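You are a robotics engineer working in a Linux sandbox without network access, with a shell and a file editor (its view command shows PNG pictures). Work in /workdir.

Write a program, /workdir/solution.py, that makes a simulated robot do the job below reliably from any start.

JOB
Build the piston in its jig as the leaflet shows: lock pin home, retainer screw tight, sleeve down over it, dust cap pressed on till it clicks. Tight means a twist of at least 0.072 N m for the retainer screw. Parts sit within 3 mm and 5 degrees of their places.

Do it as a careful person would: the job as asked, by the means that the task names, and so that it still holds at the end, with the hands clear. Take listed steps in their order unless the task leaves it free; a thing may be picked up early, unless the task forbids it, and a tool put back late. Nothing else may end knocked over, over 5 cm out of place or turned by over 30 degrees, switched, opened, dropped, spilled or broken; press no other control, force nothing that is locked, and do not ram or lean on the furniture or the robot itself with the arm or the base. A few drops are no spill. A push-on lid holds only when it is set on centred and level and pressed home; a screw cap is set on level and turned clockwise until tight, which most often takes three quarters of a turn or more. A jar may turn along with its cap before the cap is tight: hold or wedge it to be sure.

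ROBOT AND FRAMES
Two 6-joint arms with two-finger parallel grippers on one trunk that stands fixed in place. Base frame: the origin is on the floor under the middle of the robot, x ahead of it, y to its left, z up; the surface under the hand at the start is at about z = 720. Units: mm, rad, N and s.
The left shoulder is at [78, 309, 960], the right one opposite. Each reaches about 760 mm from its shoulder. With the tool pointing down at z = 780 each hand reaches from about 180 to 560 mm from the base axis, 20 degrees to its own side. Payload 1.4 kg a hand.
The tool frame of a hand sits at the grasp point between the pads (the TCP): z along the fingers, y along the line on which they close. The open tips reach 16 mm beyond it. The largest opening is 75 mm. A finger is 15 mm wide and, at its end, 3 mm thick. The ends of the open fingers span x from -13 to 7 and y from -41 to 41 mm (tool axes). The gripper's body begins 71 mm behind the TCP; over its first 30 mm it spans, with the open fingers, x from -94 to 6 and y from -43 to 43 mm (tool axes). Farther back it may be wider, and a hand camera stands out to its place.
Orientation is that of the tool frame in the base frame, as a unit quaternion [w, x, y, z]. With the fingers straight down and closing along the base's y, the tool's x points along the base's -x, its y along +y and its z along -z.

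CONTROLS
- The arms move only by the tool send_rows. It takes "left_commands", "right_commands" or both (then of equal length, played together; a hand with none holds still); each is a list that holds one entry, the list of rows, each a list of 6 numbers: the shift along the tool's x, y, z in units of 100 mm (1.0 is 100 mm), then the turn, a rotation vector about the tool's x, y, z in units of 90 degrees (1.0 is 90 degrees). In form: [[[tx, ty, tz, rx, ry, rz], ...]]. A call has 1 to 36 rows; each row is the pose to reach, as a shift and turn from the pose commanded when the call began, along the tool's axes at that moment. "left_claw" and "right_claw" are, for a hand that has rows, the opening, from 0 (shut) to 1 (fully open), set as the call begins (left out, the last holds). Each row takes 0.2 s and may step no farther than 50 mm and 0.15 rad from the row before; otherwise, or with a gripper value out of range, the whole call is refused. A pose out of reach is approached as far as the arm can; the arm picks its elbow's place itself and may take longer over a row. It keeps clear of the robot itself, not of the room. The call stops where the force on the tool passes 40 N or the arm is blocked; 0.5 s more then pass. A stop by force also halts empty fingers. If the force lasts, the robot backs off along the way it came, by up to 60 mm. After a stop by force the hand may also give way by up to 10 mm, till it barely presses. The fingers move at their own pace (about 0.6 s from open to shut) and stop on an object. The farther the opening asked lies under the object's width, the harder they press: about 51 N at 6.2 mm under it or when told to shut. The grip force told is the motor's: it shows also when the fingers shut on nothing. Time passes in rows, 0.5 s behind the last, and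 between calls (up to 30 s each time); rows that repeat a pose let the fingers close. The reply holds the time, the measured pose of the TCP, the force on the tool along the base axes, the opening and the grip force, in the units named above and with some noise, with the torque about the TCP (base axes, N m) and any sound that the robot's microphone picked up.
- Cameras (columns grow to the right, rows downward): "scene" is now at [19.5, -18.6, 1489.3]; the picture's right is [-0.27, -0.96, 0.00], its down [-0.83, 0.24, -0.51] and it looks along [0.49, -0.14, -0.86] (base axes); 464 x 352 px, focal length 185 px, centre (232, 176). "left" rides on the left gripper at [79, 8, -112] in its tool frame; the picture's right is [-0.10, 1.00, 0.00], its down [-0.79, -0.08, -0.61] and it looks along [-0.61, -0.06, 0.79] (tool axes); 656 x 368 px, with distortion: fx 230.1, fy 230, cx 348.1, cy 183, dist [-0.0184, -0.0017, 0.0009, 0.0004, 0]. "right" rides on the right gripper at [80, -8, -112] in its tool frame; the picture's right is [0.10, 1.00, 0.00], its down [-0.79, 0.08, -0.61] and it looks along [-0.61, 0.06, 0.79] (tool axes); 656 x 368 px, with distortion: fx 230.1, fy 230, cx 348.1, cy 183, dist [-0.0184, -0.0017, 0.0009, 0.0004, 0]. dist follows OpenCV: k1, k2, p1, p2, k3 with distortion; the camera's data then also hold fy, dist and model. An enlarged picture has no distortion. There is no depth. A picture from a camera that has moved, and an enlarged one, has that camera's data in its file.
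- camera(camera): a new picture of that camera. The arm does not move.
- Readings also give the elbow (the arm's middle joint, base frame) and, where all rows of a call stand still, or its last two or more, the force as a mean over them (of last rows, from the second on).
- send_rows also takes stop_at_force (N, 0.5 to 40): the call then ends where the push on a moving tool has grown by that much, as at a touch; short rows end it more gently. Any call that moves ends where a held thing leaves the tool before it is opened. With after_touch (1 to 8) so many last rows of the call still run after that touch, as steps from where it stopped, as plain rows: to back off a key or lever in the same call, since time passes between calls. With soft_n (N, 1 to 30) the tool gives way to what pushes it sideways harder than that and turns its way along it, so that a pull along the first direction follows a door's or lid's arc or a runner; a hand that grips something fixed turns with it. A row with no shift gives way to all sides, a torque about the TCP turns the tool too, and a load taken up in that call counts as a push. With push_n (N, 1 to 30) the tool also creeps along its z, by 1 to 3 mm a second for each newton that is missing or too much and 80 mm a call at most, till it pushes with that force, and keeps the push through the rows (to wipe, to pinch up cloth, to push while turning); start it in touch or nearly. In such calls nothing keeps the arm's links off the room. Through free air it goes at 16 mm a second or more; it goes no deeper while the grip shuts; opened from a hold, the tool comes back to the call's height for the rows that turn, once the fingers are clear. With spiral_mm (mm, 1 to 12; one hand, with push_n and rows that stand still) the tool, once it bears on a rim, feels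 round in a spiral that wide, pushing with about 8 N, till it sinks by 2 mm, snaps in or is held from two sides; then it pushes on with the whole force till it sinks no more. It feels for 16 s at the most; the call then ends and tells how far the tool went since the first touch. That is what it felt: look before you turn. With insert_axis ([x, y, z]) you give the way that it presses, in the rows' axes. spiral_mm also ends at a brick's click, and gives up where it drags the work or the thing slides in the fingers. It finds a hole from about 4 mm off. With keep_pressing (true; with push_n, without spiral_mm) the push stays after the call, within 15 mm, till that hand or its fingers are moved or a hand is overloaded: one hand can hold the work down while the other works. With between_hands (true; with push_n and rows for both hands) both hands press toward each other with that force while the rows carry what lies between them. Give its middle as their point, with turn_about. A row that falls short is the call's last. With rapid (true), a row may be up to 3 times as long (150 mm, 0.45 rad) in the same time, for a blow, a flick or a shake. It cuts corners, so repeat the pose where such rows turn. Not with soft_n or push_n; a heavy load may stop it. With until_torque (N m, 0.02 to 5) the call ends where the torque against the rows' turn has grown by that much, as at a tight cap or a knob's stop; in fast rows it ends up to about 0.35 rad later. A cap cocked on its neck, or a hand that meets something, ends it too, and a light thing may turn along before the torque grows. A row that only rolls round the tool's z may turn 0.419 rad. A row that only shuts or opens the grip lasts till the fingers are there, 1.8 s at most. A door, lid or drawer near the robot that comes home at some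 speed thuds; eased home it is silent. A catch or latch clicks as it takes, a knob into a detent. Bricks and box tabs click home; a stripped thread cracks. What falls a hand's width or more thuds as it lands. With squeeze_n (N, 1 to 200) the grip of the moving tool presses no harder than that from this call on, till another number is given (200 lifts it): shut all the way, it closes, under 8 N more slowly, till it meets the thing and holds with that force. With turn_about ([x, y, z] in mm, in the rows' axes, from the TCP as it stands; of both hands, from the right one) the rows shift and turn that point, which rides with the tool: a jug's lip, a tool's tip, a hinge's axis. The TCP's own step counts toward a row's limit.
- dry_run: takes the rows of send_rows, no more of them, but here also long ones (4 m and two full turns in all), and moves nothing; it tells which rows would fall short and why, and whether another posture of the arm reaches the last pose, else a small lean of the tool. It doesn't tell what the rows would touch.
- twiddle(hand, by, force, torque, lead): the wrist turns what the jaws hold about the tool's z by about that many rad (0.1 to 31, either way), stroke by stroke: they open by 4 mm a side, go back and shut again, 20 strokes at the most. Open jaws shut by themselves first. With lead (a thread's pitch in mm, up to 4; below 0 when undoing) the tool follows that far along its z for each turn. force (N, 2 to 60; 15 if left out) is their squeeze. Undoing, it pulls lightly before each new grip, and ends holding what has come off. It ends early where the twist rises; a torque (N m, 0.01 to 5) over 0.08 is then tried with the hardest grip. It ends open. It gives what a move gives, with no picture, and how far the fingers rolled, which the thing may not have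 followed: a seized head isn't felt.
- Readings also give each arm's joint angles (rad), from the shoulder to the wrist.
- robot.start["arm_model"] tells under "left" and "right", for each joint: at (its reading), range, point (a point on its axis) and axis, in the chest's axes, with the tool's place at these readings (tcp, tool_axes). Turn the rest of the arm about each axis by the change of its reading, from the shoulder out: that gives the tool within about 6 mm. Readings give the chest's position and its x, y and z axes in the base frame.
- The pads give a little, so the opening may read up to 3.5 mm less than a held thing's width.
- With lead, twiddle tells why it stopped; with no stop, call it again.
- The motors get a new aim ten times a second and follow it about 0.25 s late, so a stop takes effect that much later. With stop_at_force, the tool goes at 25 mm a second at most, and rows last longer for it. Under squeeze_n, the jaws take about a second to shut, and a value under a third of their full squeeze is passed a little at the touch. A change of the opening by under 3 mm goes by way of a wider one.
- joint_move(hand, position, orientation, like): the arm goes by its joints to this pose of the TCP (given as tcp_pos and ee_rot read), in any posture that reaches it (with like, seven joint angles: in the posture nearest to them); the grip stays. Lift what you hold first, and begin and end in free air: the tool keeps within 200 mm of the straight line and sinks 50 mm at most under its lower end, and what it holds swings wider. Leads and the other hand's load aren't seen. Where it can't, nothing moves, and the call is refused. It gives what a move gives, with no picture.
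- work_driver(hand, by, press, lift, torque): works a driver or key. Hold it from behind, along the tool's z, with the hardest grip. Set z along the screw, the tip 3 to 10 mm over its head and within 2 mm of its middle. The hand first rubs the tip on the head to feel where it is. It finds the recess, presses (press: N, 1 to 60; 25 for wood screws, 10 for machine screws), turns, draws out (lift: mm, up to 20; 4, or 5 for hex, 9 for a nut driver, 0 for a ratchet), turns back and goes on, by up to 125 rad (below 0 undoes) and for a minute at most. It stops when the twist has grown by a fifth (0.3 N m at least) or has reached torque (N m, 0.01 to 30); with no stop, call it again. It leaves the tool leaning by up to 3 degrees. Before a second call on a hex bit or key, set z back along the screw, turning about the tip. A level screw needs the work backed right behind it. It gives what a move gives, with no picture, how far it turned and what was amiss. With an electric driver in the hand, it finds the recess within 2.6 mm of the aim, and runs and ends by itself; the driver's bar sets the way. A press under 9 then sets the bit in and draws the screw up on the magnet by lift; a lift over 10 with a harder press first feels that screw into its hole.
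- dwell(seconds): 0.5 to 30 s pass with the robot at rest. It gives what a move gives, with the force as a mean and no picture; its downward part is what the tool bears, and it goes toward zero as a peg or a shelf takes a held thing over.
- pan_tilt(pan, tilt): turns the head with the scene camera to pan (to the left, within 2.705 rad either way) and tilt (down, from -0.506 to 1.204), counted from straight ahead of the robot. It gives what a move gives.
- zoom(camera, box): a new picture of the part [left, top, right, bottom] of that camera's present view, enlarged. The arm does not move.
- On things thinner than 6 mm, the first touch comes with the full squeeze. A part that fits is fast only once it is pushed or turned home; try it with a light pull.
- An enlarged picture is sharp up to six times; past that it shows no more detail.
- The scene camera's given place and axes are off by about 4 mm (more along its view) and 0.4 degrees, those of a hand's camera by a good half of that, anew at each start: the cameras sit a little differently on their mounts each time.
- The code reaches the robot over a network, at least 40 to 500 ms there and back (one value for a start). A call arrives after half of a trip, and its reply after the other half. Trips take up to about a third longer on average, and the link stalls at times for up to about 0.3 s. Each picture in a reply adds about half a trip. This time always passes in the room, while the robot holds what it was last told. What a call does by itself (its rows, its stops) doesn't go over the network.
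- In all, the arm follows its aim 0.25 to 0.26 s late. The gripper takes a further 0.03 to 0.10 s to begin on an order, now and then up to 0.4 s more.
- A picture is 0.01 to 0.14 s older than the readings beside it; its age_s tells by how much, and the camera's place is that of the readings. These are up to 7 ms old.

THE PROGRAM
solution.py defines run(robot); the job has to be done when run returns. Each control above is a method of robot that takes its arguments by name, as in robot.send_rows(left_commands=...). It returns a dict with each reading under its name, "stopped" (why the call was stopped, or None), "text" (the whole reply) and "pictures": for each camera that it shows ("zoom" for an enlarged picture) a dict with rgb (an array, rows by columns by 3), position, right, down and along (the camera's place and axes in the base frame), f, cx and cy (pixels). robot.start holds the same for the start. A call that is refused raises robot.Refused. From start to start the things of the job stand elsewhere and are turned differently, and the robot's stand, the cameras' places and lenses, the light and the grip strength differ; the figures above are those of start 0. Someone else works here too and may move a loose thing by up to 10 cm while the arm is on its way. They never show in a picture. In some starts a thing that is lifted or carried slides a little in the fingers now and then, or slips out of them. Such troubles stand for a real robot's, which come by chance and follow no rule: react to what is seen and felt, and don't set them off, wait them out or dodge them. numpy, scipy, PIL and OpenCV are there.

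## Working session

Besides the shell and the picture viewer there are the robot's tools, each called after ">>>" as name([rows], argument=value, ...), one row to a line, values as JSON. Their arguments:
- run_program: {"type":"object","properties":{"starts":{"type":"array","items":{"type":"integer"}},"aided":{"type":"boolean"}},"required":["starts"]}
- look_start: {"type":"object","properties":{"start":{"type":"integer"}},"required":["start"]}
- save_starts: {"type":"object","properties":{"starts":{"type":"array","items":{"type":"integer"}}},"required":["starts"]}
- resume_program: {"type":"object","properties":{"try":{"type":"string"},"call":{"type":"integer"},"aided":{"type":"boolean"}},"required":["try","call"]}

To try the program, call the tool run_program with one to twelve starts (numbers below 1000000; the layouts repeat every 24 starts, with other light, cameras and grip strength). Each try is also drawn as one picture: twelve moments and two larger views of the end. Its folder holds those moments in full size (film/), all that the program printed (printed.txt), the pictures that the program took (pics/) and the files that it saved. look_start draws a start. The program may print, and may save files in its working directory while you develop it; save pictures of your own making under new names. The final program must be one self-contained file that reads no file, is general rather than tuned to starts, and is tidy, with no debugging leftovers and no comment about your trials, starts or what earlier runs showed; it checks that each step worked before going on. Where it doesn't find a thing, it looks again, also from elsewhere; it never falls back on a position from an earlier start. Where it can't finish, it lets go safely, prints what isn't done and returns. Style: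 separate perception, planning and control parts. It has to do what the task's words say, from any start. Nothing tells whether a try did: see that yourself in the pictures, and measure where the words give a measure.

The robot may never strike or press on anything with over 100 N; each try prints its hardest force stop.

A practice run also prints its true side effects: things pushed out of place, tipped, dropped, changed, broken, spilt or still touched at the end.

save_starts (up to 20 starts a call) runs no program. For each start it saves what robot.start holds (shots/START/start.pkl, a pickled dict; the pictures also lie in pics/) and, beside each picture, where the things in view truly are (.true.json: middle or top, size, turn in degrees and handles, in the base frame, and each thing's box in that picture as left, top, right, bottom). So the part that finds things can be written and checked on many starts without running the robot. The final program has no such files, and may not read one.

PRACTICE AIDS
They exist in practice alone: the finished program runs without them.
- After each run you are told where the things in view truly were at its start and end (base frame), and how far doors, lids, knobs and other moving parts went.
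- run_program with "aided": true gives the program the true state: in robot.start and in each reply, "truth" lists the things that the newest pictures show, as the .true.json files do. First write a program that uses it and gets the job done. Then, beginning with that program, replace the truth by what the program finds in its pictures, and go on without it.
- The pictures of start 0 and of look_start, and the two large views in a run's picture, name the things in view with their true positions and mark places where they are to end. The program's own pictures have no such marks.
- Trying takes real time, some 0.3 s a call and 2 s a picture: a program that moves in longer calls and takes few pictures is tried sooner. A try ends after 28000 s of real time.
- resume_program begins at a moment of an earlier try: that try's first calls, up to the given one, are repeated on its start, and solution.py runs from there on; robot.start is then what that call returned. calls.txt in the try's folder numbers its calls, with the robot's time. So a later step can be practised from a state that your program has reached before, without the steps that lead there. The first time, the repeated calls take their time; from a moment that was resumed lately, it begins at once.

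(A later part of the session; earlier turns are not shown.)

```bash
cd /workdir; cat src/30_vision.py src/31_find.py
```

```text
# ======================================================================================================
# Perception
# ======================================================================================================

# colour: typical RGB, spread of the hue, spread of the brightness (both on a log scale)
COLOURS = {
    "mat": ((51, 83, 63), 0.09, 0.8),
    "orange": ((135, 72, 40), 0.2, 0.6),
    "blue": ((52, 60, 78), 0.12, 0.7),
    "red": ((145, 25, 30), 0.3, 0.7),
    "brown": ((72, 48, 30), 0.15, 0.6),
    "yellow": ((165, 125, 12), 0.3, 0.7),
    "white": ((165, 163, 160), 0.1, 0.3),
    "grey": ((120, 121, 121), 0.1, 0.45),
    "dark": ((44, 46, 46), 0.1, 0.5),
}
WAYS = 12
CHANNEL = {name: WAYS + i for i, name in enumerate([*COLOURS, "metal"])}


def log_colour(rgb):
    level = np.log(np.asarray(rgb, np.float32) + 25)
    brightness = level.mean(-1, keepdims=True)
    return brightness, level - brightness


def likeness(rgb, colour):
    """How much each pixel looks like that colour, from 0 to 1."""
    if colour == "metal":
        return 1 - likeness(rgb, "mat") - np.minimum(likeness(rgb, "red"), 1 - likeness(rgb, "mat"))
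    typical, hue_spread, spread = COLOURS[colour]
    (brightness, hue), (level, shade) = log_colour(rgb), log_colour(typical)
    return np.exp(-0.5 * (((hue - shade) ** 2).sum(-1) / hue_spread ** 2 + ((brightness - level)[..., 0] / spread) ** 2))


class View:
    """An undistorted picture and the pose of its camera (x right, y down, z ahead)."""

    def __init__(self, rgb, focal, centre, pose):
        self.rgb, self.focal, self.centre, self.pose = rgb, focal, np.array(centre) - 0.5, pose
        self.size = np.array(rgb.shape[1::-1])
        brightness, hue = log_colour(cv2.GaussianBlur(rgb.astype(np.float32), (0, 0), 0.9))
        self.image = np.ascontiguousarray(brightness + 2 * hue)
        self.screens = []
        self.maps = {}

    @property
    def eye(self):
        return self.pose[:3, 3]

    def pixels(self, local):
        return self.centre + self.focal * local[..., :2] / np.maximum(local[..., 2:], 1)

    def project(self, points):
        return self.pixels((points - self.eye) @ self.pose[:3, :3])

    def inside(self, uv, border=2):
        return ((uv > border) & (uv < self.size - 1 - border)).all(-1)

    def depth(self, points):
        return (points - self.eye) @ self.pose[:3, 2]

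    def ray(self, uv):
        flat = (np.asarray(uv, float) - self.centre) / self.focal
        return unit(flat @ self.pose[:3, :2].T + self.pose[:3, 2])

    def at_height(self, uv, z):
        ray = self.ray(uv)
        return self.eye + ray * (z - self.eye[2]) / np.minimum(ray[..., 2:], -0.02)

    def around(self, point, radius):
        """The part of the picture that shows a ball; None if it is out of sight."""
        uv, half = self.project(point), radius * self.focal / max(self.depth(point), radius)
        low, high = np.maximum(uv - half, 0).astype(int), np.minimum(uv + half, self.size).astype(int)
        if self.depth(point) < 30 or (high - low).min() < 16:
            return None
        part = View(self.rgb[low[1]:high[1], low[0]:high[0]], self.focal, self.centre + 0.5 - low, self.pose)
        part.screens = [(shape, T) for shape, T in self.screens if part.silhouette([(shape, T)], 4).any()]
        return part

    def screened(self, points, but=None):
        hidden = np.zeros(len(points), bool)
        for shape, T in self.screens:
            if shape is not but:
                back = inv(T)
                hidden |= shape.hides(place(back, self.eye), place(back, points))
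        return hidden

    def silhouette(self, things, scale=1):
        mask = np.zeros(np.round(self.size[::-1] / scale).astype(int), np.uint8)
        for shape, T in things:
            for hull in shape.hulls:
                corners = place(T, hull.corners)
                if self.depth(corners).min() > 5:
                    outline = np.clip(self.project(corners) / scale, -9999, 9999).round().astype(np.int32)
                    cv2.fillConvexPoly(mask, cv2.convexHull(outline), 1)
        return mask

    def outline(self, shape, T):
        """The edge points of a shape that face the camera: point, pixel, normal, weight, and whether in sight."""
        M = inv(self.pose) @ T
        eye = inv(M)[:3, 3]
        rows = shape.edges(eye)
        local = place(M, rows[:, :3])
        uv = self.pixels(local)
        run = self.pixels(local + 0.1 * rows[:, 3:6] @ M[:3, :3].T) - uv
        keep = (rows[:, 6] > 0) & (local[:, 2] > 20) & (norm(run, axis=1) * local[:, 2] / self.focal > 0.02)
        keep &= ~shape.hides(eye, rows[:, :3])
        points, uv = rows[keep, :3], uv[keep]
        in_sight = self.inside(uv) & ~self.screened(place(T, points), shape)
        return points, uv, unit(run[keep, ::-1]) * [-1, 1], rows[keep, 6], in_sight

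    def spots(self, shape, T):
        """The pixels and colours of the coloured surfaces that are in sight."""
        points = place(T, shape.spots)
        uv = self.project(points)
        keep = ~shape.hides(place(inv(T), self.eye), shape.spots) & self.inside(uv) & ~self.screened(points, shape)
        return uv[keep], np.array(shape.spot_colours, str)[keep]

    def seek(self, uv, normals, reach):
        """For each pixel: how far along its normal the likeliest edge lies, and how strong it is."""
        steps = np.arange(-np.ceil(reach) - 2, np.ceil(reach) + 2.1, 0.5)
        profile = 0
        for aside in (-1.5, 0, 1.5):
            at = (uv + aside * normals[:, ::-1] * [1, -1])[:, None] + steps[:, None] * normals[:, None]
            profile += cv2.remap(self.image, at.astype(np.float32), None, cv2.INTER_LINEAR, None, cv2.BORDER_REPLICATE)
        slope = norm(profile[:, 2:] - profile[:, :-2], axis=2) / 3
        before, middle, after, steps = slope[:, :-2], slope[:, 1:-1], slope[:, 2:], steps[2:-2]
        merit = np.sqrt(np.minimum(middle, 0.25)) * np.exp(-(steps / reach) ** 2) * (middle >= after) * (middle > before)
        best = np.arange(len(uv)), merit.argmax(1)
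        a, b, c = before[best], middle[best], after[best]
        between_steps = np.clip(0.5 * (a - c) / np.minimum(a - 2 * b + c, -1e-9), -0.5, 0.5)
        return steps[best[1]] + 0.5 * between_steps, b * (merit[best] > 0)

    def evidence(self, scale):
        """Coarse maps, one for edges of each direction and one for each colour."""
        if scale not in self.maps:
            size = tuple(np.round(self.size / scale).astype(int))
            image, rgb = (cv2.resize(a, size, interpolation=cv2.INTER_AREA) for a in (self.image, self.rgb))
            gx, gy = cv2.Sobel(image, -1, 1, 0) / 8, cv2.Sobel(image, -1, 0, 1) / 8
            xx, yy, xy = (gx * gx).sum(2), (gy * gy).sum(2), (gx * gy).sum(2)
            maps = []
            for a in np.arange(WAYS) * np.pi / WAYS:
                across = np.maximum(np.cos(a) ** 2 * xx + np.sin(a) ** 2 * yy + np.sin(2 * a) * xy, 0)
                clean = np.maximum(np.sqrt(across) - np.sqrt(np.maximum(xx + yy - across, 0)), 0)
                maps.append(cv2.dilate(np.float32(clean / (clean + 0.04)), np.ones((2, 2), np.uint8)))
            self.maps[scale] = np.array(maps + [likeness(rgb, colour) for colour in CHANNEL], np.float32)
        return self.maps[scale]


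def slide(view, shape, poses, reach, level=False, spare=()):
    """Slides each pose across the picture by up to reach mm to where it matches best; the best come first.

    With level, a pose keeps its height. The silhouettes of the things in spare count for little.
    """
    middle = shape.skin.mean(0)
    density = view.focal / max(np.median(view.depth(place(poses, middle))), 30)
    scale = int(np.clip(round(density * shape.gap * 0.8), 1, 8))
    span = int(np.ceil(min(reach * density / scale, 60)))
    maps = view.evidence(scale)
    if spare:
        maps = maps * (1 - 0.8 * cv2.dilate(view.silhouette(spare, scale), np.ones((3, 3)))).astype(np.float32)
    pad = 2 * span + 1
    maps = np.pad(maps, ((0, 0), (pad, pad), (pad, pad)), constant_values=0.15)
    windows = np.lib.stride_tricks.sliding_window_view(maps, (pad, pad), (1, 2))
    found = []
    for T in poses:
        _, uv, normals, weights, in_sight = view.outline(shape, T)
        spots, colours = view.spots(shape, T)
        if in_sight.sum() < 10:
            continue
        unseen = weights[~in_sight].sum() / weights.sum()
        some = np.flatnonzero(in_sight)[::1 + in_sight.sum() // 160]
        channels = np.r_[np.round(bearing(normals[some]) * WAYS / np.pi) % WAYS, [CHANNEL[c] for c in colours]]
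        shares = np.r_[weights[some] / weights[some].sum(), np.full(len(spots), 0.35 / max(len(spots), 1))]
        cells = np.round((np.vstack([uv[some], spots]) + 0.5) / scale).astype(int) + span + 1
        scores = np.tensordot(shares.astype(np.float32), windows[channels.astype(int), cells[:, 1], cells[:, 0]], 1)
        centre = place(T, middle)
        pixel = view.project(centre) + (np.array(np.unravel_index(scores.argmax(), scores.shape)[::-1]) - span) * scale
        goal = view.at_height(pixel, centre[2]) if level else view.eye + view.ray(pixel) * norm(centre - view.eye)
        found.append((scores.max() * (1 - 0.4 * unseen), shift(goal - centre) @ T))
    return [T for _, T in sorted(found, key=lambda item: -item[0])]


def belief(T, shifts, turns, middle=(0, 0, 0), axes=HERE):
    """What is known of a pose, as the information on its twist, from its spreads along and about the given axes."""
    to_axes = adjoint(frame(axes[:3, :3].T @ T[:3, :3]) @ shift(-np.asarray(middle)))
    return to_axes.T @ np.diag(np.r_[shifts * np.ones(3), turns * np.ones(3)] ** -2.0) @ to_axes


NEAR, WIDE = (8, 6, 4, 3, 2.5, 2), (14, 11, 8, 6, 4, 3, 2.5, 2)


class Fit:
    """A shape drawn onto the edges of one or more views: its pose, how well it matches, and how sure that is."""

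    def __init__(self, views, shape, T, prior, reaches=NEAR, anchor=None):
        self.anchor = T if anchor is None else anchor
        self.information = np.zeros((6, 6))
        for reach in reaches:
            matches = [m for m in (self.match(view, shape, T, reach) for view in views) if m]
            for _ in range(2):
                terms = [self.normal_equations(T, reach, *m) for m in matches]
                self.information = sum((t[0] for t in terms), np.zeros((6, 6)))
                pull = sum(t[1] for t in terms) - prior @ untwist(inv(self.anchor) @ T)
                T = T @ twist(np.linalg.solve(self.information + prior, pull))
        self.pose = T
        verdicts = np.array([self.judge(view, shape, T) for view in views])
        (self.edges, self.colour, self.seen), self.worst = verdicts.mean(0), verdicts[:, 0].min()
        self.score = self.edges * (0.4 + 0.6 * self.colour) * (0.6 + 0.4 * self.seen)

    @staticmethod
    def match(view, shape, T, reach):
        points, uv, normals, weights, ok = view.outline(shape, T)
        if ok.sum() >= 5:
            offsets, strength = view.seek(uv[ok], normals[ok], reach)
            weights = weights[ok] * strength / (strength + 0.04)
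            return view, points[ok], uv[ok] + offsets[:, None] * normals[ok], normals[ok], weights

    @staticmethod
    def normal_equations(T, reach, view, points, pixels, normals, weights):
        M = inv(view.pose) @ T
        local = place(M, points)
        miss = ((pixels - view.pixels(local)) * normals).sum(1)
        lever = np.c_[normals, -(normals * local[:, :2]).sum(1) / local[:, 2]] * view.focal / local[:, 2:] @ M[:3, :3]
        J = np.c_[lever, np.cross(points, lever)]
        weights = 0.25 * weights / (1 + (miss / (0.35 * reach)) ** 2) ** 2
        return J.T @ (J * weights[:, None]), J.T @ (weights * miss)

    @staticmethod
    def judge(view, shape, T):
        """The share of edges that are there, of colours that are right, and of the outline that is in sight."""
        _, uv, normals, weights, ok = view.outline(shape, T)
        if ok.sum() < 10:
            return 0, 0, 0
        offsets, strength = view.seek(uv[ok], normals[ok], 2.5)
        slack = np.clip(0.2 * view.focal / view.depth(T[:3, 3]), 0.7, 1.5)
        edges = np.average(strength / (strength + 0.02) * np.exp(-0.5 * (offsets / slack) ** 2), weights=weights[ok])
        spots, colours = view.spots(shape, T)
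        rgb = view.rgb[tuple(spots.round().astype(int).T[::-1])]
        right = [np.minimum(1, 2 * likeness(rgb[colours == c], c)).sum() for c in set(colours)]
        return edges, (sum(right) + 0.5) / (len(spots) + 1), weights[ok].sum() / weights.sum()
AREA = np.array([[190, -560], [770, 450]])


def coloured_spots(view, kind, spare):
    """Spots on the table where the thing's colour shows outside the things in spare, the richest first."""
    mask = np.uint8(likeness(cv2.GaussianBlur(view.rgb, (0, 0), 0.7), kind.colour) > (0.75 if kind.colour == "metal" else 0.5))
    mask &= 1 - cv2.dilate(view.silhouette(spare), np.ones((5, 5)))
    mask = cv2.morphologyEx(mask, cv2.MORPH_OPEN, np.ones((2, 2)))
    if kind.colour == "metal":
        _, labels, sizes, centres = cv2.connectedComponentsWithStats(mask)
        across = np.maximum(sizes[:, 2], sizes[:, 3]) * view.depth(view.at_height(centres, TABLE)) / view.focal
        mask &= (across < 2 * kind.radius + 90)[labels]
    height = TABLE + place(kind.rests[0], kind.middle)[2]
    points = view.at_height(np.argwhere(mask)[:, ::-1], height)
    points = points[((points[:, :2] > AREA[0]) & (points[:, :2] < AREA[1])).all(1)]
    areas = (view.depth(points) / view.focal) ** 2
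    spots = []
    while len(points) and len(spots) < 12:
        cells = np.unique(points[:, :2] // kind.radius, axis=0, return_inverse=True)[1]
        spot = points[cells == np.bincount(cells, areas).argmax()].mean(0)
        for _ in range(3):
            near = norm(points - spot, axis=1) < 1.1 * kind.radius
            spot = points[near].mean(0)
        if areas[near].sum() > 0.08 * kind.radius ** 2:
            spots.append(spot)
        points, areas = points[~near], areas[~near]
    return spots


def settle_on(view, kind, poses, reach, spare=(), height=1.5):
    """The best fit of a thing that lies near one of the poses, or None."""
    middle = place(poses[0], kind.middle)
    view = view.around(middle, kind.radius + reach + 10)
    best = None
    if view is not None:
        for T in slide(view, kind.shape, poses, reach, True, spare)[:4]:
            lean = 0.012 if abs(T[2, 2]) > 0.99 else 0.12
            prior = belief(T, np.array([8, 8, height]), np.array([lean, lean, 0.15]), kind.middle)
            fit = Fit([view], kind.shape, T, prior, WIDE if view.focal > 3 * view.depth(middle) else NEAR)
            if best is None or fit.score > best.score:
                best = fit
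    return best


def leaned(view, kind, fit):
    """The best fit among other leans and distances, for a thing that may have fallen against another."""
    for step in (24, 12, 5):
        middle = place(fit.pose, kind.middle)
        turns = rotation(np.vstack([ring(step * DEG, 0, 8), np.zeros(3)]))
        places = middle + np.outer([-step / 3, 0, step / 3], unit(middle - view.eye))
        starts = (frame(turns[:, None], places) @ shift(-middle) @ fit.pose).reshape(-1, 4, 4)
        fits = [Fit([view], kind.shape, T, belief(T, 5, 0.08, kind.middle), WIDE) for T in slide(view, kind.shape, starts, 8)[:6]]
        fit = max(fits, key=lambda f: f.score, default=fit)
    return Fit([view], kind.shape, fit.pose, belief(fit.pose, 1, 0.02, kind.middle))


def stands_free(view, shape, T):
    """The share of a thing's surroundings in the picture that is bare mat or a known thing."""
    own = view.silhouette([(shape, T)])
    around = cv2.dilate(own, np.ones((15, 15))) > cv2.dilate(own, np.ones((7, 7)))
    known = cv2.dilate(view.silhouette(view.screens), np.ones((7, 7)))[around]
    return np.mean((likeness(view.rgb[around], "mat") > 0.3) | (known > 0)) if around.any() else 0


def accounts_for(view, kind, T, middle):
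    """Of all that is neither mat nor a known thing around a place in the picture, the share that a thing there covers."""
    near = np.zeros(view.rgb.shape[:2], np.uint8)
    cv2.circle(near, view.project(middle).round().astype(int), int(1.2 * kind.radius * view.focal / view.depth(middle)), 1, -1)
    others = view.silhouette([thing for thing in view.screens if thing[0] is not kind.shape])
    strange = (likeness(view.rgb, "mat") < 0.1) & (near > cv2.dilate(others, np.ones((9, 9))))
    return cv2.dilate(view.silhouette([(kind.shape, T)]), np.ones((5, 5)))[strange].sum() / (strange.sum() + 50)


def find(view, kind, rests, spare):
    """The places in a view where a thing may lie in one of the rests, as fits, the likeliest first."""
    fits = []
    for spot in coloured_spots(view, kind, spare):
        for rest in rests:
            fit = settle_on(view, kind, kind.lying(rest, spot, kind.headings(rest)), max(8, 0.7 * kind.radius), spare)
            if fit:
                fit.score *= min(1, 0.1 + 1.2 * stands_free(view, kind.shape, fit.pose))
                fits.append(fit)
        if fits and max(f.score for f in fits) > 0.58 and kind.radius > 20:
            break
    distinct = []
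    for fit in sorted(fits, key=lambda f: -f.score):
        middle = place(fit.pose, kind.middle)
        if fit.score > kind.least and all(norm(middle - place(f.pose, kind.middle)) > 15 for f in distinct):
            distinct.append(fit)
    return distinct


def find_leaflet(view):
    """The leaflet as a block that leans on its lower edge, and its pose; None if it is not in the picture."""
    brightness, hue = log_colour(view.rgb)
    paper = np.uint8((brightness[..., 0] > np.log(115)) & (norm(hue, axis=2) < 0.2))
    table = np.zeros_like(paper)
    corners = np.array([[x, y, TABLE] for x, y in ((550, -560), (850, -560), (850, 520), (550, 520))])
    cv2.fillConvexPoly(table, view.project(corners).round().astype(np.int32), 1)
    paper = cv2.morphologyEx(paper & table, cv2.MORPH_CLOSE, np.ones((5, 5)))
    for outline in sorted(cv2.findContours(paper, cv2.RETR_EXTERNAL, cv2.CHAIN_APPROX_NONE)[0], key=cv2.contourArea)[:-5:-1]:
        corners = view.at_height(cv2.approxPolyDP(cv2.convexHull(outline), 4, True)[:, 0], TABLE)
        for a, b in sorted(zip(corners, np.roll(corners, 1, 0)), key=lambda side: side[0][0] + side[1][0]):
            if abs(a[1] - b[1]) > max(220, 2 * abs(a[0] - b[0])):
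                half = norm(a - b) / 2 + 10
                shape = Shape(30)
                shape.block([-6, -half, -5], [40, half, 300])
                heading = bearing(np.cross((a - b) * np.sign(a[1] - b[1]), Z))
                return shape, shift((a + b) / 2) @ spin(Z, heading) @ spin(Y, 0.1)
    return None
```

```bash
cd /workdir; cat src/32_eyes.py src/40_planner.py
```

```text
class Eyes:
    """Takes the pictures and turns them into views of the bench."""

    def __init__(self, robot, bench, arms):
        self.robot, self.bench, self.arms = robot, bench, arms
        self.head = None
        self.refuted, self.last_seen = [], {}

    def screens(self):
        """All that can stand in a camera's way."""
        hands = [(hand_shape(round(arm.width)), arm.tool) for arm in self.arms]
        loads = [(self.bench.shapes[arm.load], arm.tool @ arm.grip) for arm in self.arms if arm.load]
        return self.bench.things() + hands + loads

    def zoom(self, camera, box):
        return self.robot.zoom(camera=camera, box=[int(round(b)) for b in box])["pictures"]["zoom"]

    def face_bench(self, pan):
        self.robot.pan_tilt(pan=pan, tilt=1.0)
        picture = self.robot.camera(camera="scene")["pictures"]["scene"]
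        self.head = View(picture["rgb"], picture["f"], (picture["cx"], picture["cy"]), camera_pose(picture))

    def overview(self, columns):
        """The bench as the head sees it, put together from enlarged pictures."""
        uv = self.head.project(np.array([[x, y, TABLE] for x in AREA[:, 0] for y in AREA[:, 1]]))
        top, bottom = self.head.project(np.array([[700, 0, TABLE + 170], [AREA[0, 0], 0, TABLE]]))[:, 1]
        width = int(np.ceil(0.88 * np.ptp(uv[:, 0]) / columns / 29)) * 29
        height = width * 22 // 29
        rows = int(np.ceil((bottom - top) / height - 0.25))
        left, top = int(uv[:, 0].mean() - columns * width / 2), int(min(top, (top + bottom - rows * height) / 2 + 4))
        tiles = [[self.zoom("scene", [u, v, u + width, v + height]) for u in left + width * np.arange(columns)]
                 for v in top + height * np.arange(rows)]
        first = tiles[0][0]
        rgb = np.vstack([np.hstack([tile["rgb"] for tile in row]) for row in tiles])
        return View(rgb, first["f"], (first["cx"], first["cy"]), self.head.pose)

    def survey(self):
        """Looks for all things with the head's camera."""
        view, bench = self.overview(3), self.bench
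        leaflet = find_leaflet(view)
        bench.poses.clear()
        if leaflet:
            bench.add("leaflet", *leaflet)
        for name, kind in KINDS.items():
            self.pick_out(view, name, kind.rests)
        bench.turn_board()

    def survey_again(self):
        """Looks whether the loose things are still in their places, and finds those that are not; gives the view."""
        view, bench = self.overview(3), self.bench
        for name in [name for name in ("board", *PARTS) if name in bench.poses and name not in bench.mounted]:
            kind, T, view.screens = KINDS[name], bench.poses[name], self.screens()
            fit = settle_on(view, kind, T[None], 6, height=3)
            if fit and fit.seen > 0.7 and fit.score < kind.least + 0.08:
                del bench.poses[name]
                self.pick_out(view, name, kind.rests)
                bench.poses.setdefault(name, T)
        bench.turn_board()
        return view

    def pick_out(self, view, name, rests):
        """Looks for a thing in a view; places where a closer look has shown none count for less."""
        kind, view.screens = KINDS[name], self.screens()
        spare = [thing for thing in view.screens if thing[0] is not self.bench.shapes["board"] or name not in PARTS]
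        fits = find(view, kind, rests, spare)
        for fit, (refuted, point) in itertools.product(fits, self.refuted):
            if refuted == name and norm(place(fit.pose, kind.middle) - point) < 15:
                fit.score *= 0.6
        best = max(fits, key=lambda f: f.score, default=None)
        if best and best.score > kind.least:
            self.bench.poses[name] = best.pose

    def forget(self, name, refuted=False):
        """Notes that a thing has to be looked for; refuted says that it is not where it was believed to be."""
        if name in self.bench.poses:
            self.last_seen[name] = self.bench.middle(name)
            self.refuted += [(name, self.last_seen[name])] * refuted
            del self.bench.poses[name]

    def look(self, arm, centre, radius):
        """An enlarged view of a ball from a hand's camera."""
        pose, lens = arm.camera, arm.lens
        local = place(inv(pose), centre)
        if local[2] < 0.3 * norm(local):
            raise Trouble(f"the {arm.side} camera does not face what it should see")
        middle = np.array([lens["cx"], lens["cy"]]) + lens["f"] * local[:2] / local[2]
        half = lens["size"] * np.clip(lens["f"] * radius * norm(local) / local[2] ** 2 / lens["size"][1], 1 / 12, 0.5)
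        middle = np.clip(middle, half, lens["size"] - half)
        picture = self.zoom(arm.side, np.r_[middle - half, middle + half])
        arm.read_camera(picture)
        view = View(picture["rgb"], picture["f"], (picture["cx"], picture["cy"]), arm.camera)
        view.screens = self.screens()
        return view

    def fit_mount(self, arm):
        """Finds where the camera sits on the hand from its picture of the open fingers."""
        fingers, mount = hand_shape(round(arm.width)), arm.model.mount
        view = self.look(arm, place(arm.tool, [0, 0, 4]), 36)
        view.pose, view.screens = mount, []
        fits = [Fit([view], fingers, T, belief(T, 2, 0.004, mount[:3, 3])) for T in slide(view, fingers, HERE[None], 7)]
        if fits and fits[0].edges > 0.3:
            arm.model.mount = inv(fits[0].pose) @ mount
        return bool(fits) and fits[0].edges > 0.3

    def sight_jig(self, arm, reach):
        """Teaches the arm's model with one picture of the jig, which may show up to reach mm off its place."""
        shape, jig = self.bench.shapes["jig"], self.bench.poses["jig"]
        view = self.look(arm, place(jig, 35 * Z), 72 + reach)
        turned = shift(jig[:3, 3]) @ spin(view.pose[:3, 2], np.array([0, -1, 1]) * reach * 0.1 * DEG) @ frame(jig[:3, :3])
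        fits = [Fit([view], shape, T, belief(T, 15, 0.1), WIDE)
                for T in slide(view, shape, turned, reach)[:2]]
        fit = max(fits, key=lambda f: f.score, default=None)
        if fit is None or fit.edges < 0.42:
            return False
        arm.model.learn(arm.posture, jig @ inv(fit.pose) @ view.pose, jig, fit.information)
        return True

    def register(self, arm, view):
        """Sets a view, and the arm that took it, true on the jig."""
        shape, jig = self.bench.shapes["jig"], self.bench.poses["jig"]
        turn = adjoint(frame(jig[:3, :3].T))
        prior = np.linalg.inv(turn @ arm.model.doubt(arm.posture, jig[:3, 3], 3) @ turn.T)
        fits = [Fit([view], shape, jig, prior)]
        if fits[0].edges < 0.55:
            fits += [Fit([view], shape, T, prior, anchor=jig) for T in slide(view, shape, jig[None], 14)]
        fit = max(fits, key=lambda f: f.edges)
        if fit.edges < 0.35:
            raise Trouble(f"the {arm.side} camera does not make out the jig")
        view.pose = jig @ inv(fit.pose) @ view.pose
        arm.model.set_true(arm.posture, view.pose @ inv(arm.model.mount))
        view.screens = self.screens()
        return fit

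    def examine(self, arm, name, fallen=False):
        """Finds a loose thing anew in a hand's picture, near where it is believed to lie; a fallen one may lie any way."""
        kind, T, middle = KINDS[name], self.bench.poses[name], self.bench.middle(name)
        reach = 25 if fallen else 12
        view = self.look(arm, middle, kind.radius + reach)

        def merit(fit):
            unborne = np.clip(abs(self.bench.gap(name, fit.pose)) - 4, 0, 6)
            return fit.score + 0.5 * accounts_for(view, kind, fit.pose, middle) - 0.02 * unborne

        turns = np.arange(-21, 22, 3) * DEG if len(kind.headings(T)) > 1 else np.zeros(1)
        options = [(settle_on(view, kind, swung(T, middle, turns), reach, height=4), 0.04 * (not fallen))]
        if fallen or not options[0][0] or options[0][0].score < 0.55:
            others = [kind.lying(rest, middle, kind.headings(rest)) for rest in kind.fallen] + [swung(T, middle, turns + np.pi)]
            options += [(settle_on(view, kind, poses, reach, height=4), 0) for poses in others]
        ranked = sorted(((merit(fit) + bias, fit) for fit, bias in options if fit), key=lambda item: -item[0])
        ranked += [(merit(fit) - 0.07, fit) for fit in [leaned(view, kind, fit) for _, fit in ranked[:4 * fallen]]]
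        fit = max((item for item in ranked if item[1].score > 0.28), key=lambda item: item[0], default=(0, None))[1]
        if fit:
            self.take_in(arm, name, fit)
        return fit

    def refine(self, arm, name):
        """A last look at a loose thing from close by; it counts only if it nearly bears out what is believed."""
        kind, T, middle = KINDS[name], self.bench.poses[name], self.bench.middle(name)
        view = self.look(arm, middle, kind.radius + 5)
        prior = belief(T, 1.5, 0.015, kind.middle)
        fit = max((Fit([view], kind.shape, start, prior, WIDE) for start in [T, *slide(view, kind.shape, T[None], 4, True)]),
                  key=lambda f: f.score)
        if fit.score > 0.28 and fit.seen > 0.4 and norm(place(fit.pose, kind.middle) - middle) < 5:
            self.take_in(arm, name, fit)
        return fit

    def take_in(self, arm, name, fit):
        """Notes where a hand has seen a thing. Its height is known, so a small error in that is the arm's."""
        middle = KINDS[name].middle
        sunk = shift(np.clip(place(fit.anchor, middle) - place(fit.pose, middle), -4, 4) * Z)
        arm.model.set_true(arm.posture, sunk @ arm.tool)
        self.bench.poses[name] = sunk @ fit.pose

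    def fit_load(self, arm, views, shifts, turns):
        """Fits what a hand holds; it may have slid, or turned about the line between the pads."""
        shape, T = self.bench.shapes[arm.load], arm.tool @ arm.grip
        pinch = place(inv(arm.grip), 9 * Z)

        def fit_from(start):
            return Fit(views, shape, start, belief(start, shifts, turns, pinch, arm.tool), WIDE)

        def merit(fit):
            return fit.score - 0.4 / len(views) ** 2 * angle_between(fit.pose[:3, 2], T[:3, 2])

        fits = [fit_from(T)]
        if fits[0].worst < 0.42 or len(views) == 1:
            pivots = arm.tool @ shift(9 * Z) @ spin(Y, np.arange(-30, 31, 3) * DEG) @ shift(-9 * Z) @ arm.grip
            fits += [fit_from(start) for view in views for start in slide(view, shape, pivots, 8)[:3]]
        return max(fits, key=merit)

    def check_grip(self, arm):
        """Measures how a part sits in the hand."""
        kind = KINDS[arm.load]
        view = self.look(arm, place(arm.tool @ arm.grip, kind.middle), kind.radius + 6)
        fit = self.fit_load(arm, [view], np.array([2.5, 0.7, 2.5]), np.array([0.04, 0.08, 0.04]))
        if fit.edges > 0.3:
            arm.grip = inv(arm.tool) @ fit.pose
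        return fit.edges > 0.3

    def set_true(self, arm, toward=None):
        """Sets an arm true on a picture of the jig, which reaches out toward a point; gives whether that worked."""
        jig = place(self.bench.poses["jig"], 35 * Z)
        toward = jig if toward is None else toward
        try:
            self.register(arm, self.look(arm, (jig + toward) / 2, 60 + norm(jig - toward) / 2))
        except Trouble:
            return False
        return True

    def views_of(self, arms, point, radius):
        """Views of a ball near the jig from the hands that can be set true on the jig."""
        views = [self.look(arm, point, radius) for arm in arms if self.set_true(arm, point)]
        if not views:
            raise Trouble("no camera makes out the jig")
        for view in views:
            view.screens = self.screens()
        return views

    def fit_seated(self, name, views):
        """Refines the place of a part that is known to sit level in its seat."""
        T = self.bench.poses[name]
        fit = Fit(views, self.bench.shapes[name], T, belief(T, np.array([0.5, 0.5, 0.15]), np.array([0.002, 0.002, 0.01])))
        if fit.edges > 0.4:
            self.bench.poses[name] = fit.pose
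        return fit

    def inspect(self, arms, part):
        """Measures a part that is believed to be at or near its seat; forgets its place if it is not there."""
        kind, T, seat = KINDS[part.name], self.bench.poses[part.name], self.bench.seat(part)
        views = self.views_of(arms, place(T, part.shown), min(kind.radius, 35) + 10)
        starts = [T, seat @ spin(Z, bearing((inv(seat) @ T)[:3, 0]))]
        starts += [start for view in views for start in slide(view, kind.shape, T[None], 8)]
        fit = max((Fit(views, kind.shape, start, belief(start, 1.5, 0.03), WIDE) for start in starts), key=lambda f: f.score)
        if fit.score > 0.22:
            self.bench.poses[part.name] = fit.pose
        else:
            del self.bench.poses[part.name]
        return fit

    def gauge_stack(self, arms):
        """Follows the stack, which has some play in the jig; gives where the screw's seat is now."""
        bench, shape, T = self.bench, self.bench.shapes["retainer"], self.bench.poses["retainer"]
        views = self.views_of(arms, bench.seat(PARTS["screw"])[:3, 3], 30)
        starts = [T] + [start for view in views for start in slide(view, shape, T[None], 5, True)]
        prior = belief(T, np.array([2, 2, 0.4]), 0.01)
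        fit = max((Fit(views, shape, start, prior) for start in starts), key=lambda f: f.edges)
        if fit.edges > 0.35:
            bench.shift_stack((fit.pose - T)[:3, 3] * [1, 1, 0])
        return shift(bench.seat(PARTS["screw"])[:3, 3])

    def measure(self, arm, observers, part):
        """Measures where a held part is, and the thing that it goes onto, from two sides."""
        T, kind = arm.tool @ arm.grip, KINDS[part.name]
        size = min(kind.radius, 45)
        views = self.views_of([arm, *observers], place(T, part.tip + unit(kind.middle - part.tip) * 0.5 * size), size + 16)
        if part.on != "jig":
            self.fit_seated(part.on, views)
        fit = self.fit_load(arm, views, 1.5, 0.04)
        if fit.edges < 0.3:
            raise Trouble(f"the {part.name} is not to be seen in the hand")
        arm.grip = inv(arm.tool) @ fit.pose
# ======================================================================================================
# Planning
# ======================================================================================================

LEVERS = np.array([500, 500, 400, 280, 280, 170])
ROOM = [Prism(shift([0, 0, 700]), [165, 450, 200]), Prism(shift([0, 0, 1200]), [60, 60, 400], 60),
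        Prism(shift([900, 0, 900]), [100, 900, 400])]
FAR = 60.0


class Planner:
    """Finds postures and ways that keep the arms clear of the things, of the room and of each other."""

    def __init__(self, bench, arms):
        self.bench, self.arms = bench, arms
        self.random = np.random.default_rng(0)

    def load_balls(self, arm):
        if arm.load is None:
            return NO_BALLS
        skin = place(arm.grip, self.bench.shapes[arm.load].skin)
        return np.c_[skin, np.ones(len(skin))][::1 + len(skin) // 60]

    def taken_up_by(self, arm):
        """The balls that cover an arm where it is and where it is about to go."""
        spots, sizes = arm.model.balls(np.array([arm.posture, *arm.reserved]), arm.width, self.load_balls(arm))
        return spots.reshape(-1, 3), np.tile(sizes, len(spots))

    def clearance(self, arm, q, opening=None, extra=None, but=(), alone=False):
        """For each posture, the least distance of arm, hand and load from all but the things in but (up to FAR)."""
        q = np.atleast_2d(q)
        least = np.full(len(q), -FAR)
        ok = self.within_range(arm, q)
        if ok.any():
            centres, radii = arm.model.balls(q[ok], arm.width if opening is None else opening,
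                                             self.load_balls(arm) if extra is None else extra)
            gaps = np.minimum(centres[..., 2] - TABLE - radii, FAR)
            radii = np.broadcast_to(radii, gaps.shape)
            squares = (centres ** 2).sum(-1)
            for prism in self.bench.prisms(but) + ROOM:
                middle = prism.pose[:3, 3]
                near = squares - 2 * centres @ middle + middle @ middle < (norm(prism.half) + radii + gaps) ** 2
                near[:, :3] = False
                if near.any():
                    gaps[near] = np.minimum(gaps[near], prism.distance(centres[near]) - radii[near])
            least[ok] = gaps.min(1)
            if not alone:
                spots, sizes = self.taken_up_by(arm.other)
                apart = np.sqrt(abs(squares[..., None] - 2 * centres @ spots.T + (spots ** 2).sum(1)))
                least[ok] = np.minimum(least[ok], (apart - sizes - radii[..., None]).min((1, 2)) - 10)
        return least

    def risk(self, arm, q, opening):
        """A cost for postures near to the things that a touch would upset; their places are known only from afar."""
        centres, radii = arm.model.balls(q, opening)
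        prisms = self.bench.prisms([name for name in self.bench.poses if name not in ("driver", "leaflet")])
        gaps = np.min([(prism.distance(centres) - radii).min(1) for prism in prisms], 0, initial=FAR)
        return 6 * np.exp(-np.maximum(gaps, 0) / 6)

    @staticmethod
    def within_range(arm, q, slack=0.04):
        return arm.kinematics.slack(q) > slack

    def route(self, arm, goal, margin=25.0):
        """Postures that lead to the goal; close to both ends the margin shrinks to what is there."""
        ends = np.array([arm.posture, goal])
        poses, room = arm.model.tool(ends), self.clearance(arm, ends)
        nodes = np.vstack([ends, self.stopovers(arm, poses, margin)])
        lengths = norm((nodes[:, None] - nodes) * LEVERS, axis=2) + 30
        checked = set()
        for _ in range(150):
            total, previous = dijkstra(lengths, indices=0, return_predecessors=True)
            if total[1] > 1e6:
                break
            stops = [1]
            while stops[0]:
                stops.insert(0, previous[stops[0]])
            for a, b in zip(stops, stops[1:]):
                if (a, b) not in checked:
                    q = np.linspace(nodes[a], nodes[b], int(lengths[a, b] / 14) + 2)
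                    away = norm(arm.model.tool(q)[:, None, :3, 3] - poses[:, :3, 3], axis=2)
                    if (self.clearance(arm, q) < np.minimum(margin, (room - 1.5 + 0.25 * away).min(1))).any():
                        lengths[a, b] = lengths[b, a] = 1e7
                        break
                    checked.add((a, b))
            else:
                return nodes[stops[1:]]
        if margin > 15:
            return self.route(arm, goal, 14.0)
        raise Trouble(f"no free way for the {arm.side} arm")

    def stopovers(self, arm, ends, margin):
        """Free postures above and behind both ends of a way, and scattered between them."""
        random, count = self.random, 150
        inward = unit((arm.kinematics.base - ends[:, :3, 3]) * [1, 1, 0])
        near = [shift(up * Z + back * inward[i]) @ ends[i] for i in (0, 1) for up, back in
                ((30, 0), (60, 0), (110, 0), (180, 0), (40, 40), (90, 60), (160, 90), (0, 60), (30, 130))]
        near += [T @ shift(-back * Z) for T in ends for back in (40, 90)]
        poses = between(ends[0], ends[1], count - 1)
        poses[:, :3, :3] = rotation(np.outer(random.normal(0, 0.4, count), Z)) @ poses[:, :3, :3]
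        poses[:, :3, 3] += random.normal(0, 90, (count, 3)) + 60 * Z + 70 * inward.mean(0)
        q = arm.model.solve(np.vstack([near, poses]), 1)
        needed = np.r_[np.full(len(near), min(margin, 8)), np.full(count, margin + 5)]
        return q[self.clearance(arm, q) > needed][:70]

    def viewpoints(self, arm, target, distances, margin=25.0, lift=(12, 26), but=(), count=1500):
        """Free postures, and their cameras' places, from which the hand's camera sees a target past its fingers."""
        random = self.random
        wrist = random.uniform([-1.5, -1.0, -1.9], [0.3, 1.0, 1.9], (count, 3))
        R = spin(Z, bearing(target - arm.kinematics.base)) @ spin(Y, wrist[:, 0]) @ spin(X, wrist[:, 1]) @ spin(Z, wrist[:, 2]) @ DOWN
        aside, up = random.uniform(-0.3, 0.3, count), random.uniform(*lift, count) * DEG
        seen_at = unit(np.c_[aside, -np.tan(up), np.ones(count)]) * random.uniform(*distances, (count, 1))
        q = arm.model.solve(shift(target) @ R @ shift(-place(arm.model.mount, seen_at)), 1)
        q = q[self.within_range(arm, q, 0.1)]
        q = q[self.clearance(arm, q) > margin]
        eyes = (arm.model.tool(q) @ arm.model.mount)[:, :3, 3]
        clear = ~self.things_hide(eyes, target, but) & ~self.arm_hides(arm.other, eyes, target)
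        return q[clear], eyes[clear]

    def lookout(self, arm, target, but):
        """A posture from which a hand sees the target from low down and across the other hand's line of sight."""
        across = bearing(arm.other.camera[:3, 3] - target)
        for margin in (30, 18):
            q, eyes = self.viewpoints(arm, target, (165, 260), margin, but=but, count=3000)
            if len(q):
                way = unit(eyes - target)
                cost = 2 * np.cos(bearing(way) - across) ** 2 + 6 * (way[:, 2] - 0.42) ** 2 + norm(eyes - target, axis=1) / 120
                cost += 2 * np.maximum(way[:, 0] - 0.2, 0) + 0.15 / arm.kinematics.slack(q)
                return q[cost.argmin()]
        return None

    def overlook(self, target, distances, but=()):
        """The hand, and its posture, that sees a spot on the table most nearly from above; None for both if there is none."""
        best = (0.3, None, None)
        for arm in self.arms:
            q, eyes = self.viewpoints(arm, target, distances, 35, but=but)
            steep = unit(eyes - target)[:, 2] - 0.03 / arm.kinematics.slack(q)
            if len(q) and steep.max() > best[0]:
                best = steep.max(), arm, q[steep.argmax()]
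        return best[1:]

    def things_hide(self, eyes, target, but=()):
        """For which of the eyes a thing stands before the target."""
        lines = target + unit(eyes - target)[:, None] * np.arange(12, 130, 8)[:, None]
        return np.any([prism.distance(lines).min(1) < 2 for prism in self.bench.prisms(but)], 0)

    @staticmethod
    def arm_hides(arm, eyes, target):
        ways = unit(eyes - target)
        spots, sizes = arm.model.balls(arm.posture, arm.width)
        along = np.clip(ways @ (spots - target).T, 0, norm(eyes - target, axis=1)[:, None])
        gaps = norm(target + along[..., None] * ways[:, None] - spots, axis=2) - sizes
        return ((gaps < np.minimum(6, 0.2 * along)) & (along > 4)).any(1)
```

```bash
cd /workdir; cat src/41_grasps.py
```

```text
def raised(T, height):
    """The tool's pose moved as straight up as it can be without a step toward either jaw."""
    jaws = T[..., :3, 1]
    return shift(height * unit(Z - jaws[..., 2:] * jaws)) @ T


def askew(T, angle):
    """The tool's pose swung about the upright between its fingertips."""
    return swung(T, place(T, 11 * Z), angle)


class Move:
    """A hand's grasp on a part (the tool in the part's frame), and the pose in which it sets the part down."""

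    def __init__(self, part, arm, hold, grasp, goal, cost):
        self.part, self.arm, self.hold, self.grasp, self.goal, self.cost = part, arm, hold, grasp, goal, cost
        self.spare, self.skew, self.seats, self.topples = 15, 0.0, False, False

    @property
    def opening(self):
        return min(OPEN, self.hold.width + self.spare)

    def tool_on(self, T):
        """The tool's pose in which the jaws shut on the part at T."""
        return askew(T @ self.grasp, self.skew)


class GraspPlanner:
    """Chooses hand and grasp so that a part can be both picked up and put where it has to go."""

    LIFT = 30.0
    # how much wider than the part the jaws open, how far askew they come (degrees), and what that costs
    STYLES = ((18, 0, 0), (11, 0, 1.5), (7, 0, 4), (26, 20, 5), (26, -20, 5), (34, 38, 8), (34, -38, 8))

    def __init__(self, planner):
        self.planner, self.bench = planner, planner.bench
        self.failures = []

    def ease(self, arm, poses, level=6.0):
        """How awkward each of the tool's poses is for the arm; infinite out of reach or down on the table."""
        q = arm.kinematics.solve(poses)
        slack = arm.kinematics.slack(q)
        corners = np.array([[80, 0, -115, 1], [-90, 30, -55, 1], [-90, -30, -55, 1]])
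        cost = 0.25 / np.maximum(slack, 0.01) + 0.6 * q[..., 4] ** 2 + 0.1 * q[..., 5] ** 2
        cost += level * poses[..., 2, 1] ** 2 + 0.8 * (1 + poses[..., 2, 2])
        for failed, posture in self.failures:
            cost += 2.5 * (failed is arm) * np.exp(-((q - posture) ** 2).sum(-1) / 0.5 ** 2)
        return np.where((slack > 0.08) & ((poses[..., 2, :] @ corners.T).min(-1) > TABLE + 8), cost, np.inf)

    @staticmethod
    def leverage(poses, seat):
        """How far the soft wrist stands beside the axis of a seat, in units of half the hand's length."""
        return norm(place(inv(seat) @ poses, [-44, 0, -240])[:, :2], axis=1) / 120

    def with_room(self, arm, cost, poses, opening, needed, but=()):
        """Adds to the costs what it takes to be in these poses with the jaws so far open."""
        cost, some = cost.copy(), np.isfinite(cost)
        if some.any():
            q = arm.model.solve(poses[some], 1)
            room = self.planner.clearance(arm, q, opening, NO_BALLS, but, True)
            cost[some] += np.where(room > needed, 2 / np.maximum(room - needed + 1, 1) + self.planner.risk(arm, q, opening), np.inf)
        return cost

    def pick_costs(self, arm, hold, part, T, spare, skew=0.0):
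        if skew and not hold.slim:
            return np.full(len(hold.grasps), np.inf)
        poses, opening = askew(T @ hold.grasps, skew), min(OPEN, hold.width + spare)
        cost = self.with_room(arm, self.ease(arm, poses), poses, opening, 0.3)
        cost = self.with_room(arm, cost, poses, hold.width, 0.3, [part.name])
        for lift in (0.3 * self.LIFT, self.LIFT):
            cost = self.with_room(arm, cost, raised(poses, lift), opening, 0.3)
        some = np.isfinite(cost)
        for lift in (12, 50) * some.any().item():
            eyes = (raised(poses[some], lift) @ arm.model.mount)[:, :3, 3]
            cost[some] += 2.5 * self.planner.things_hide(eyes, place(T, KINDS[part.name].middle), [part.name])
        return cost

    def seat_costs(self, arm, hold, part, seat):
        skin = place(part.before(seat, part.entry + 14), KINDS[part.name].shape.skin)
        if not hold.seats or any(p.distance(skin).min() < 8 for p in self.bench.prisms([part.name, *self.bench.mounted])):
            return np.full(len(hold.grasps), np.inf)
        poses, above = (part.before(seat, distance) @ hold.grasps for distance in (part.short + hold.early, part.entry + 14))
        cost = (self.ease(arm, poses) + self.ease(arm, above)) / 2
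        cost += (0.1 + part.force / 16) * self.leverage(poses, seat) ** 2 + hold.early / 2
        cost = self.with_room(arm, cost, poses, hold.width + 10, 2, [part.name])
        return self.with_room(arm, cost, above, hold.width, 6, [part.name])

    def costs(self, method, part, *arguments):
        return {(arm, hold): method(arm, hold, part, *arguments) for arm in self.planner.arms for hold in part.holds}

    @staticmethod
    def link(part, first, second, goal):
        """The best move with the costs first at the one end and second at the other."""
        moves = []
        for arm, hold in first:
            total = first[arm, hold] + hold.least_alike(second[arm, hold])
            a = total.argmin()
            b = np.where(hold.alike == hold.alike[a], second[arm, hold], np.inf).argmin()
            moves.append(Move(part, arm, hold, hold.grasps[a], goal @ hold.grasps[b] @ inv(hold.grasps[a]), total[a]))
        return min(moves, key=lambda move: move.cost)

    def best_move(self, part):
        """The move that seats a part or, if that is awkward, lays it out better."""
        seat = self.bench.seat(part)
        seats = self.costs(self.seat_costs, part, seat)
        moves = []
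        for spare, skew, penalty in self.STYLES:
            if moves and moves[0].cost < penalty + 9:
                break
            picks = self.costs(self.pick_costs, part, self.bench.poses[part.name], spare, skew * DEG)
            new = [self.link(part, picks, seats, seat)]
            new[0].seats = True
            if min([new[0].cost + penalty] + [move.cost for move in moves]) > 9:
                new += self.lay_outs(part, min(spare, 18), picks, seats)
            for move in new:
                move.spare, move.skew, move.cost = spare, skew * DEG, move.cost + penalty
            moves = sorted(moves + new, key=lambda move: move.cost)
        return moves[0]

    def choose(self, part):
        """The next move toward seating a part; it may take another part out of the way."""
        bench, move = self.bench, self.best_move(part)
        places = np.array([bench.middle(part.name), part.before(bench.seat(part), part.entry)[:3, 3]])
        for other in PARTS.values():
            if move.cost < 13 or other is part or other.name in bench.mounted or other.name not in bench.poses:
                continue
            if norm(places - bench.middle(other.name), axis=1).min() < 170:
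                kept = bench.poses.pop(other.name)
                freed = self.best_move(part).cost
                bench.poses[other.name] = kept
                if freed < min(move.cost - 6, 1e3):
                    picks = self.costs(self.pick_costs, other, kept, 15)
                    asides = self.lay_outs(other, 15, picks, picks)
                    if asides:
                        return min(asides, key=lambda aside: aside.cost)
        if not np.isfinite(move.cost):
            raise Trouble(f"no hand can get at the {part.name}")
        return move

    def choose_push(self, part, seat):
        """The hand, and the pose of its shut fingers on the part, that push it home with the least strain on the wrist."""
        moves, now = [], self.bench.poses[part.name]
        poses = seat @ part.push.grasps
        for arm in self.planner.arms:
            cost = self.ease(arm, poses, 1.0) + 2 * self.leverage(poses, seat) ** 2
            cost[cost > np.sort(cost)[150]] = np.inf
            cost = self.with_room(arm, cost, poses, 0, 6, [part.name])
            cost = self.with_room(arm, cost, part.before(now, 3) @ part.push.grasps, 0, 2)
            cost = self.with_room(arm, cost, part.before(now, 12) @ part.push.grasps, 0, 6)
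            moves.append(Move(part, arm, part.push, part.push.grasps[cost.argmin()], seat, cost.min()))
        move = min(moves, key=lambda move: move.cost)
        if not np.isfinite(move.cost):
            raise Trouble(f"no hand can push the {part.name}")
        return move

    def choose_stroke(self, seat, arms, steps):
        """A hand, and its poses along an easy clockwise stroke about the screw, of up to so many steps of 10 degrees."""
        headings, best = np.arange(180, -181, -10) * DEG, (-np.inf, None, None)
        for arm in arms:
            toward = bearing(seat[:3, 3] - arm.kinematics.base)
            for grasp in TURNING:
                poses = shift(seat[:3, 3]) @ spin(Z, toward + headings) @ grasp
                cost = self.with_room(arm, self.ease(arm, poses), shift(3 * Z) @ poses, 22, 2, ["screw"])
                cost += 3 * angle_between(grasp[:3, 2], -Z)
                for a, b in itertools.combinations(range(len(poses)), 2):
                    if 3 <= b - a <= steps and (b - a) / 2 - cost[a:b + 1].max() > best[0]:
                        best = (b - a) / 2 - cost[a:b + 1].max(), arm, poses[a:b + 1]
        if best[1] is None:
            raise Trouble("no hand can turn the screw")
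        return best[1:]

    def free_spots(self, part, count=6):
        """Spots on the table with room for a part and a hand; later parts keep out of the pin's way to the jig."""
        x, y = grid(np.arange(300, 540, 20.0), np.arange(-300, 301, 20.0))
        spots = np.c_[x, y, np.full(len(x), TABLE + 10)]
        prisms = self.bench.prisms([part.name])
        if part.name not in ("rod", "pin"):
            prisms.append(Prism(self.bench.poses["jig"] @ shift(-150 * X), [150, 80, 50]))
        room = np.min([prism.distance(spots) for prism in prisms], 0) - KINDS[part.name].radius
        merit, chosen = np.where(room > 12, np.minimum(room, 60) - abs(y) / 15 - abs(x - 400) / 8, -np.inf), []
        while len(chosen) < count and np.isfinite(merit).any():
            chosen.append(spots[merit.argmax()])
            merit[norm(spots - chosen[-1], axis=1) < 75] = -np.inf
        return chosen

    def lay_outs(self, part, spare, picks, seats):
        """Moves to free spots, with the cost of going on from there to the seat added."""
        kind, kept = KINDS[part.name], self.bench.poses[part.name]
        picks = {key: cost for key, cost in picks.items() if np.isfinite(cost).any()}
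        seats = {key: cost for key, cost in seats.items() if np.isfinite(cost).any()}
        lays = [(rest, rest) for rest in kind.stable] + [(pose, HERE) for pose in kind.toppling if kept[2, 2] < 0]
        lays = np.array([[kind.lying(pose, spot, heading * DEG) for pose in lay] for spot in self.free_spots(part) for lay in lays
                         for heading in range(0, 360, 30 if abs(lay[0][2, 2]) < 0.99 else 360)])
        if not (picks and seats and len(lays)):
            return []

        def estimate(costs, poses):
            totals = []
            for (arm, hold), cost in costs.items():
                cost = hold.least_alike(cost)
                some = np.isfinite(cost)
                totals.append((self.ease(arm, poses[:, None] @ hold.grasps[some]) + cost[some]).min(1))
            return np.min(totals, 0)

        moves = []
        for T, rest in lays[np.argsort(estimate(picks, lays[:, 0]) + np.minimum(estimate(seats, lays[:, 1]), 30))[:12]]:
            self.bench.poses[part.name] = T
            move = self.link(part, picks, {key: self.pick_costs(*key, part, T, spare) for key in picks}, T)
            if np.isfinite(move.cost):
                self.bench.poses[part.name] = rest
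                again = {key: self.pick_costs(*key, part, rest, 18) for key in seats}
                move.cost += min(self.link(part, seats, again, rest).cost, 30)
                move.topples = not np.allclose(T, rest)
                moves.append(move)
            if len(moves) == 3:
                break
        self.bench.poses[part.name] = kept
        return moves

    def letting_go(self, move, goal):
        """The tool's pose that sets a part down at the goal, or as nearly so as it still can after a slide in the fingers."""
        arm, kind = move.arm, KINDS[move.part.name]
        tools = between(goal @ inv(arm.grip), goal @ move.grasp, 4)
        tools = shift(np.outer(kind.lowest(goal) - kind.lowest(tools @ arm.grip), Z)) @ tools
        room = np.minimum(self.planner.clearance(arm, arm.model.solve(tools), extra=NO_BALLS, alone=True), 0)
        return shift(min(-room.max(), 8) * Z) @ tools[room.argmax()]
```

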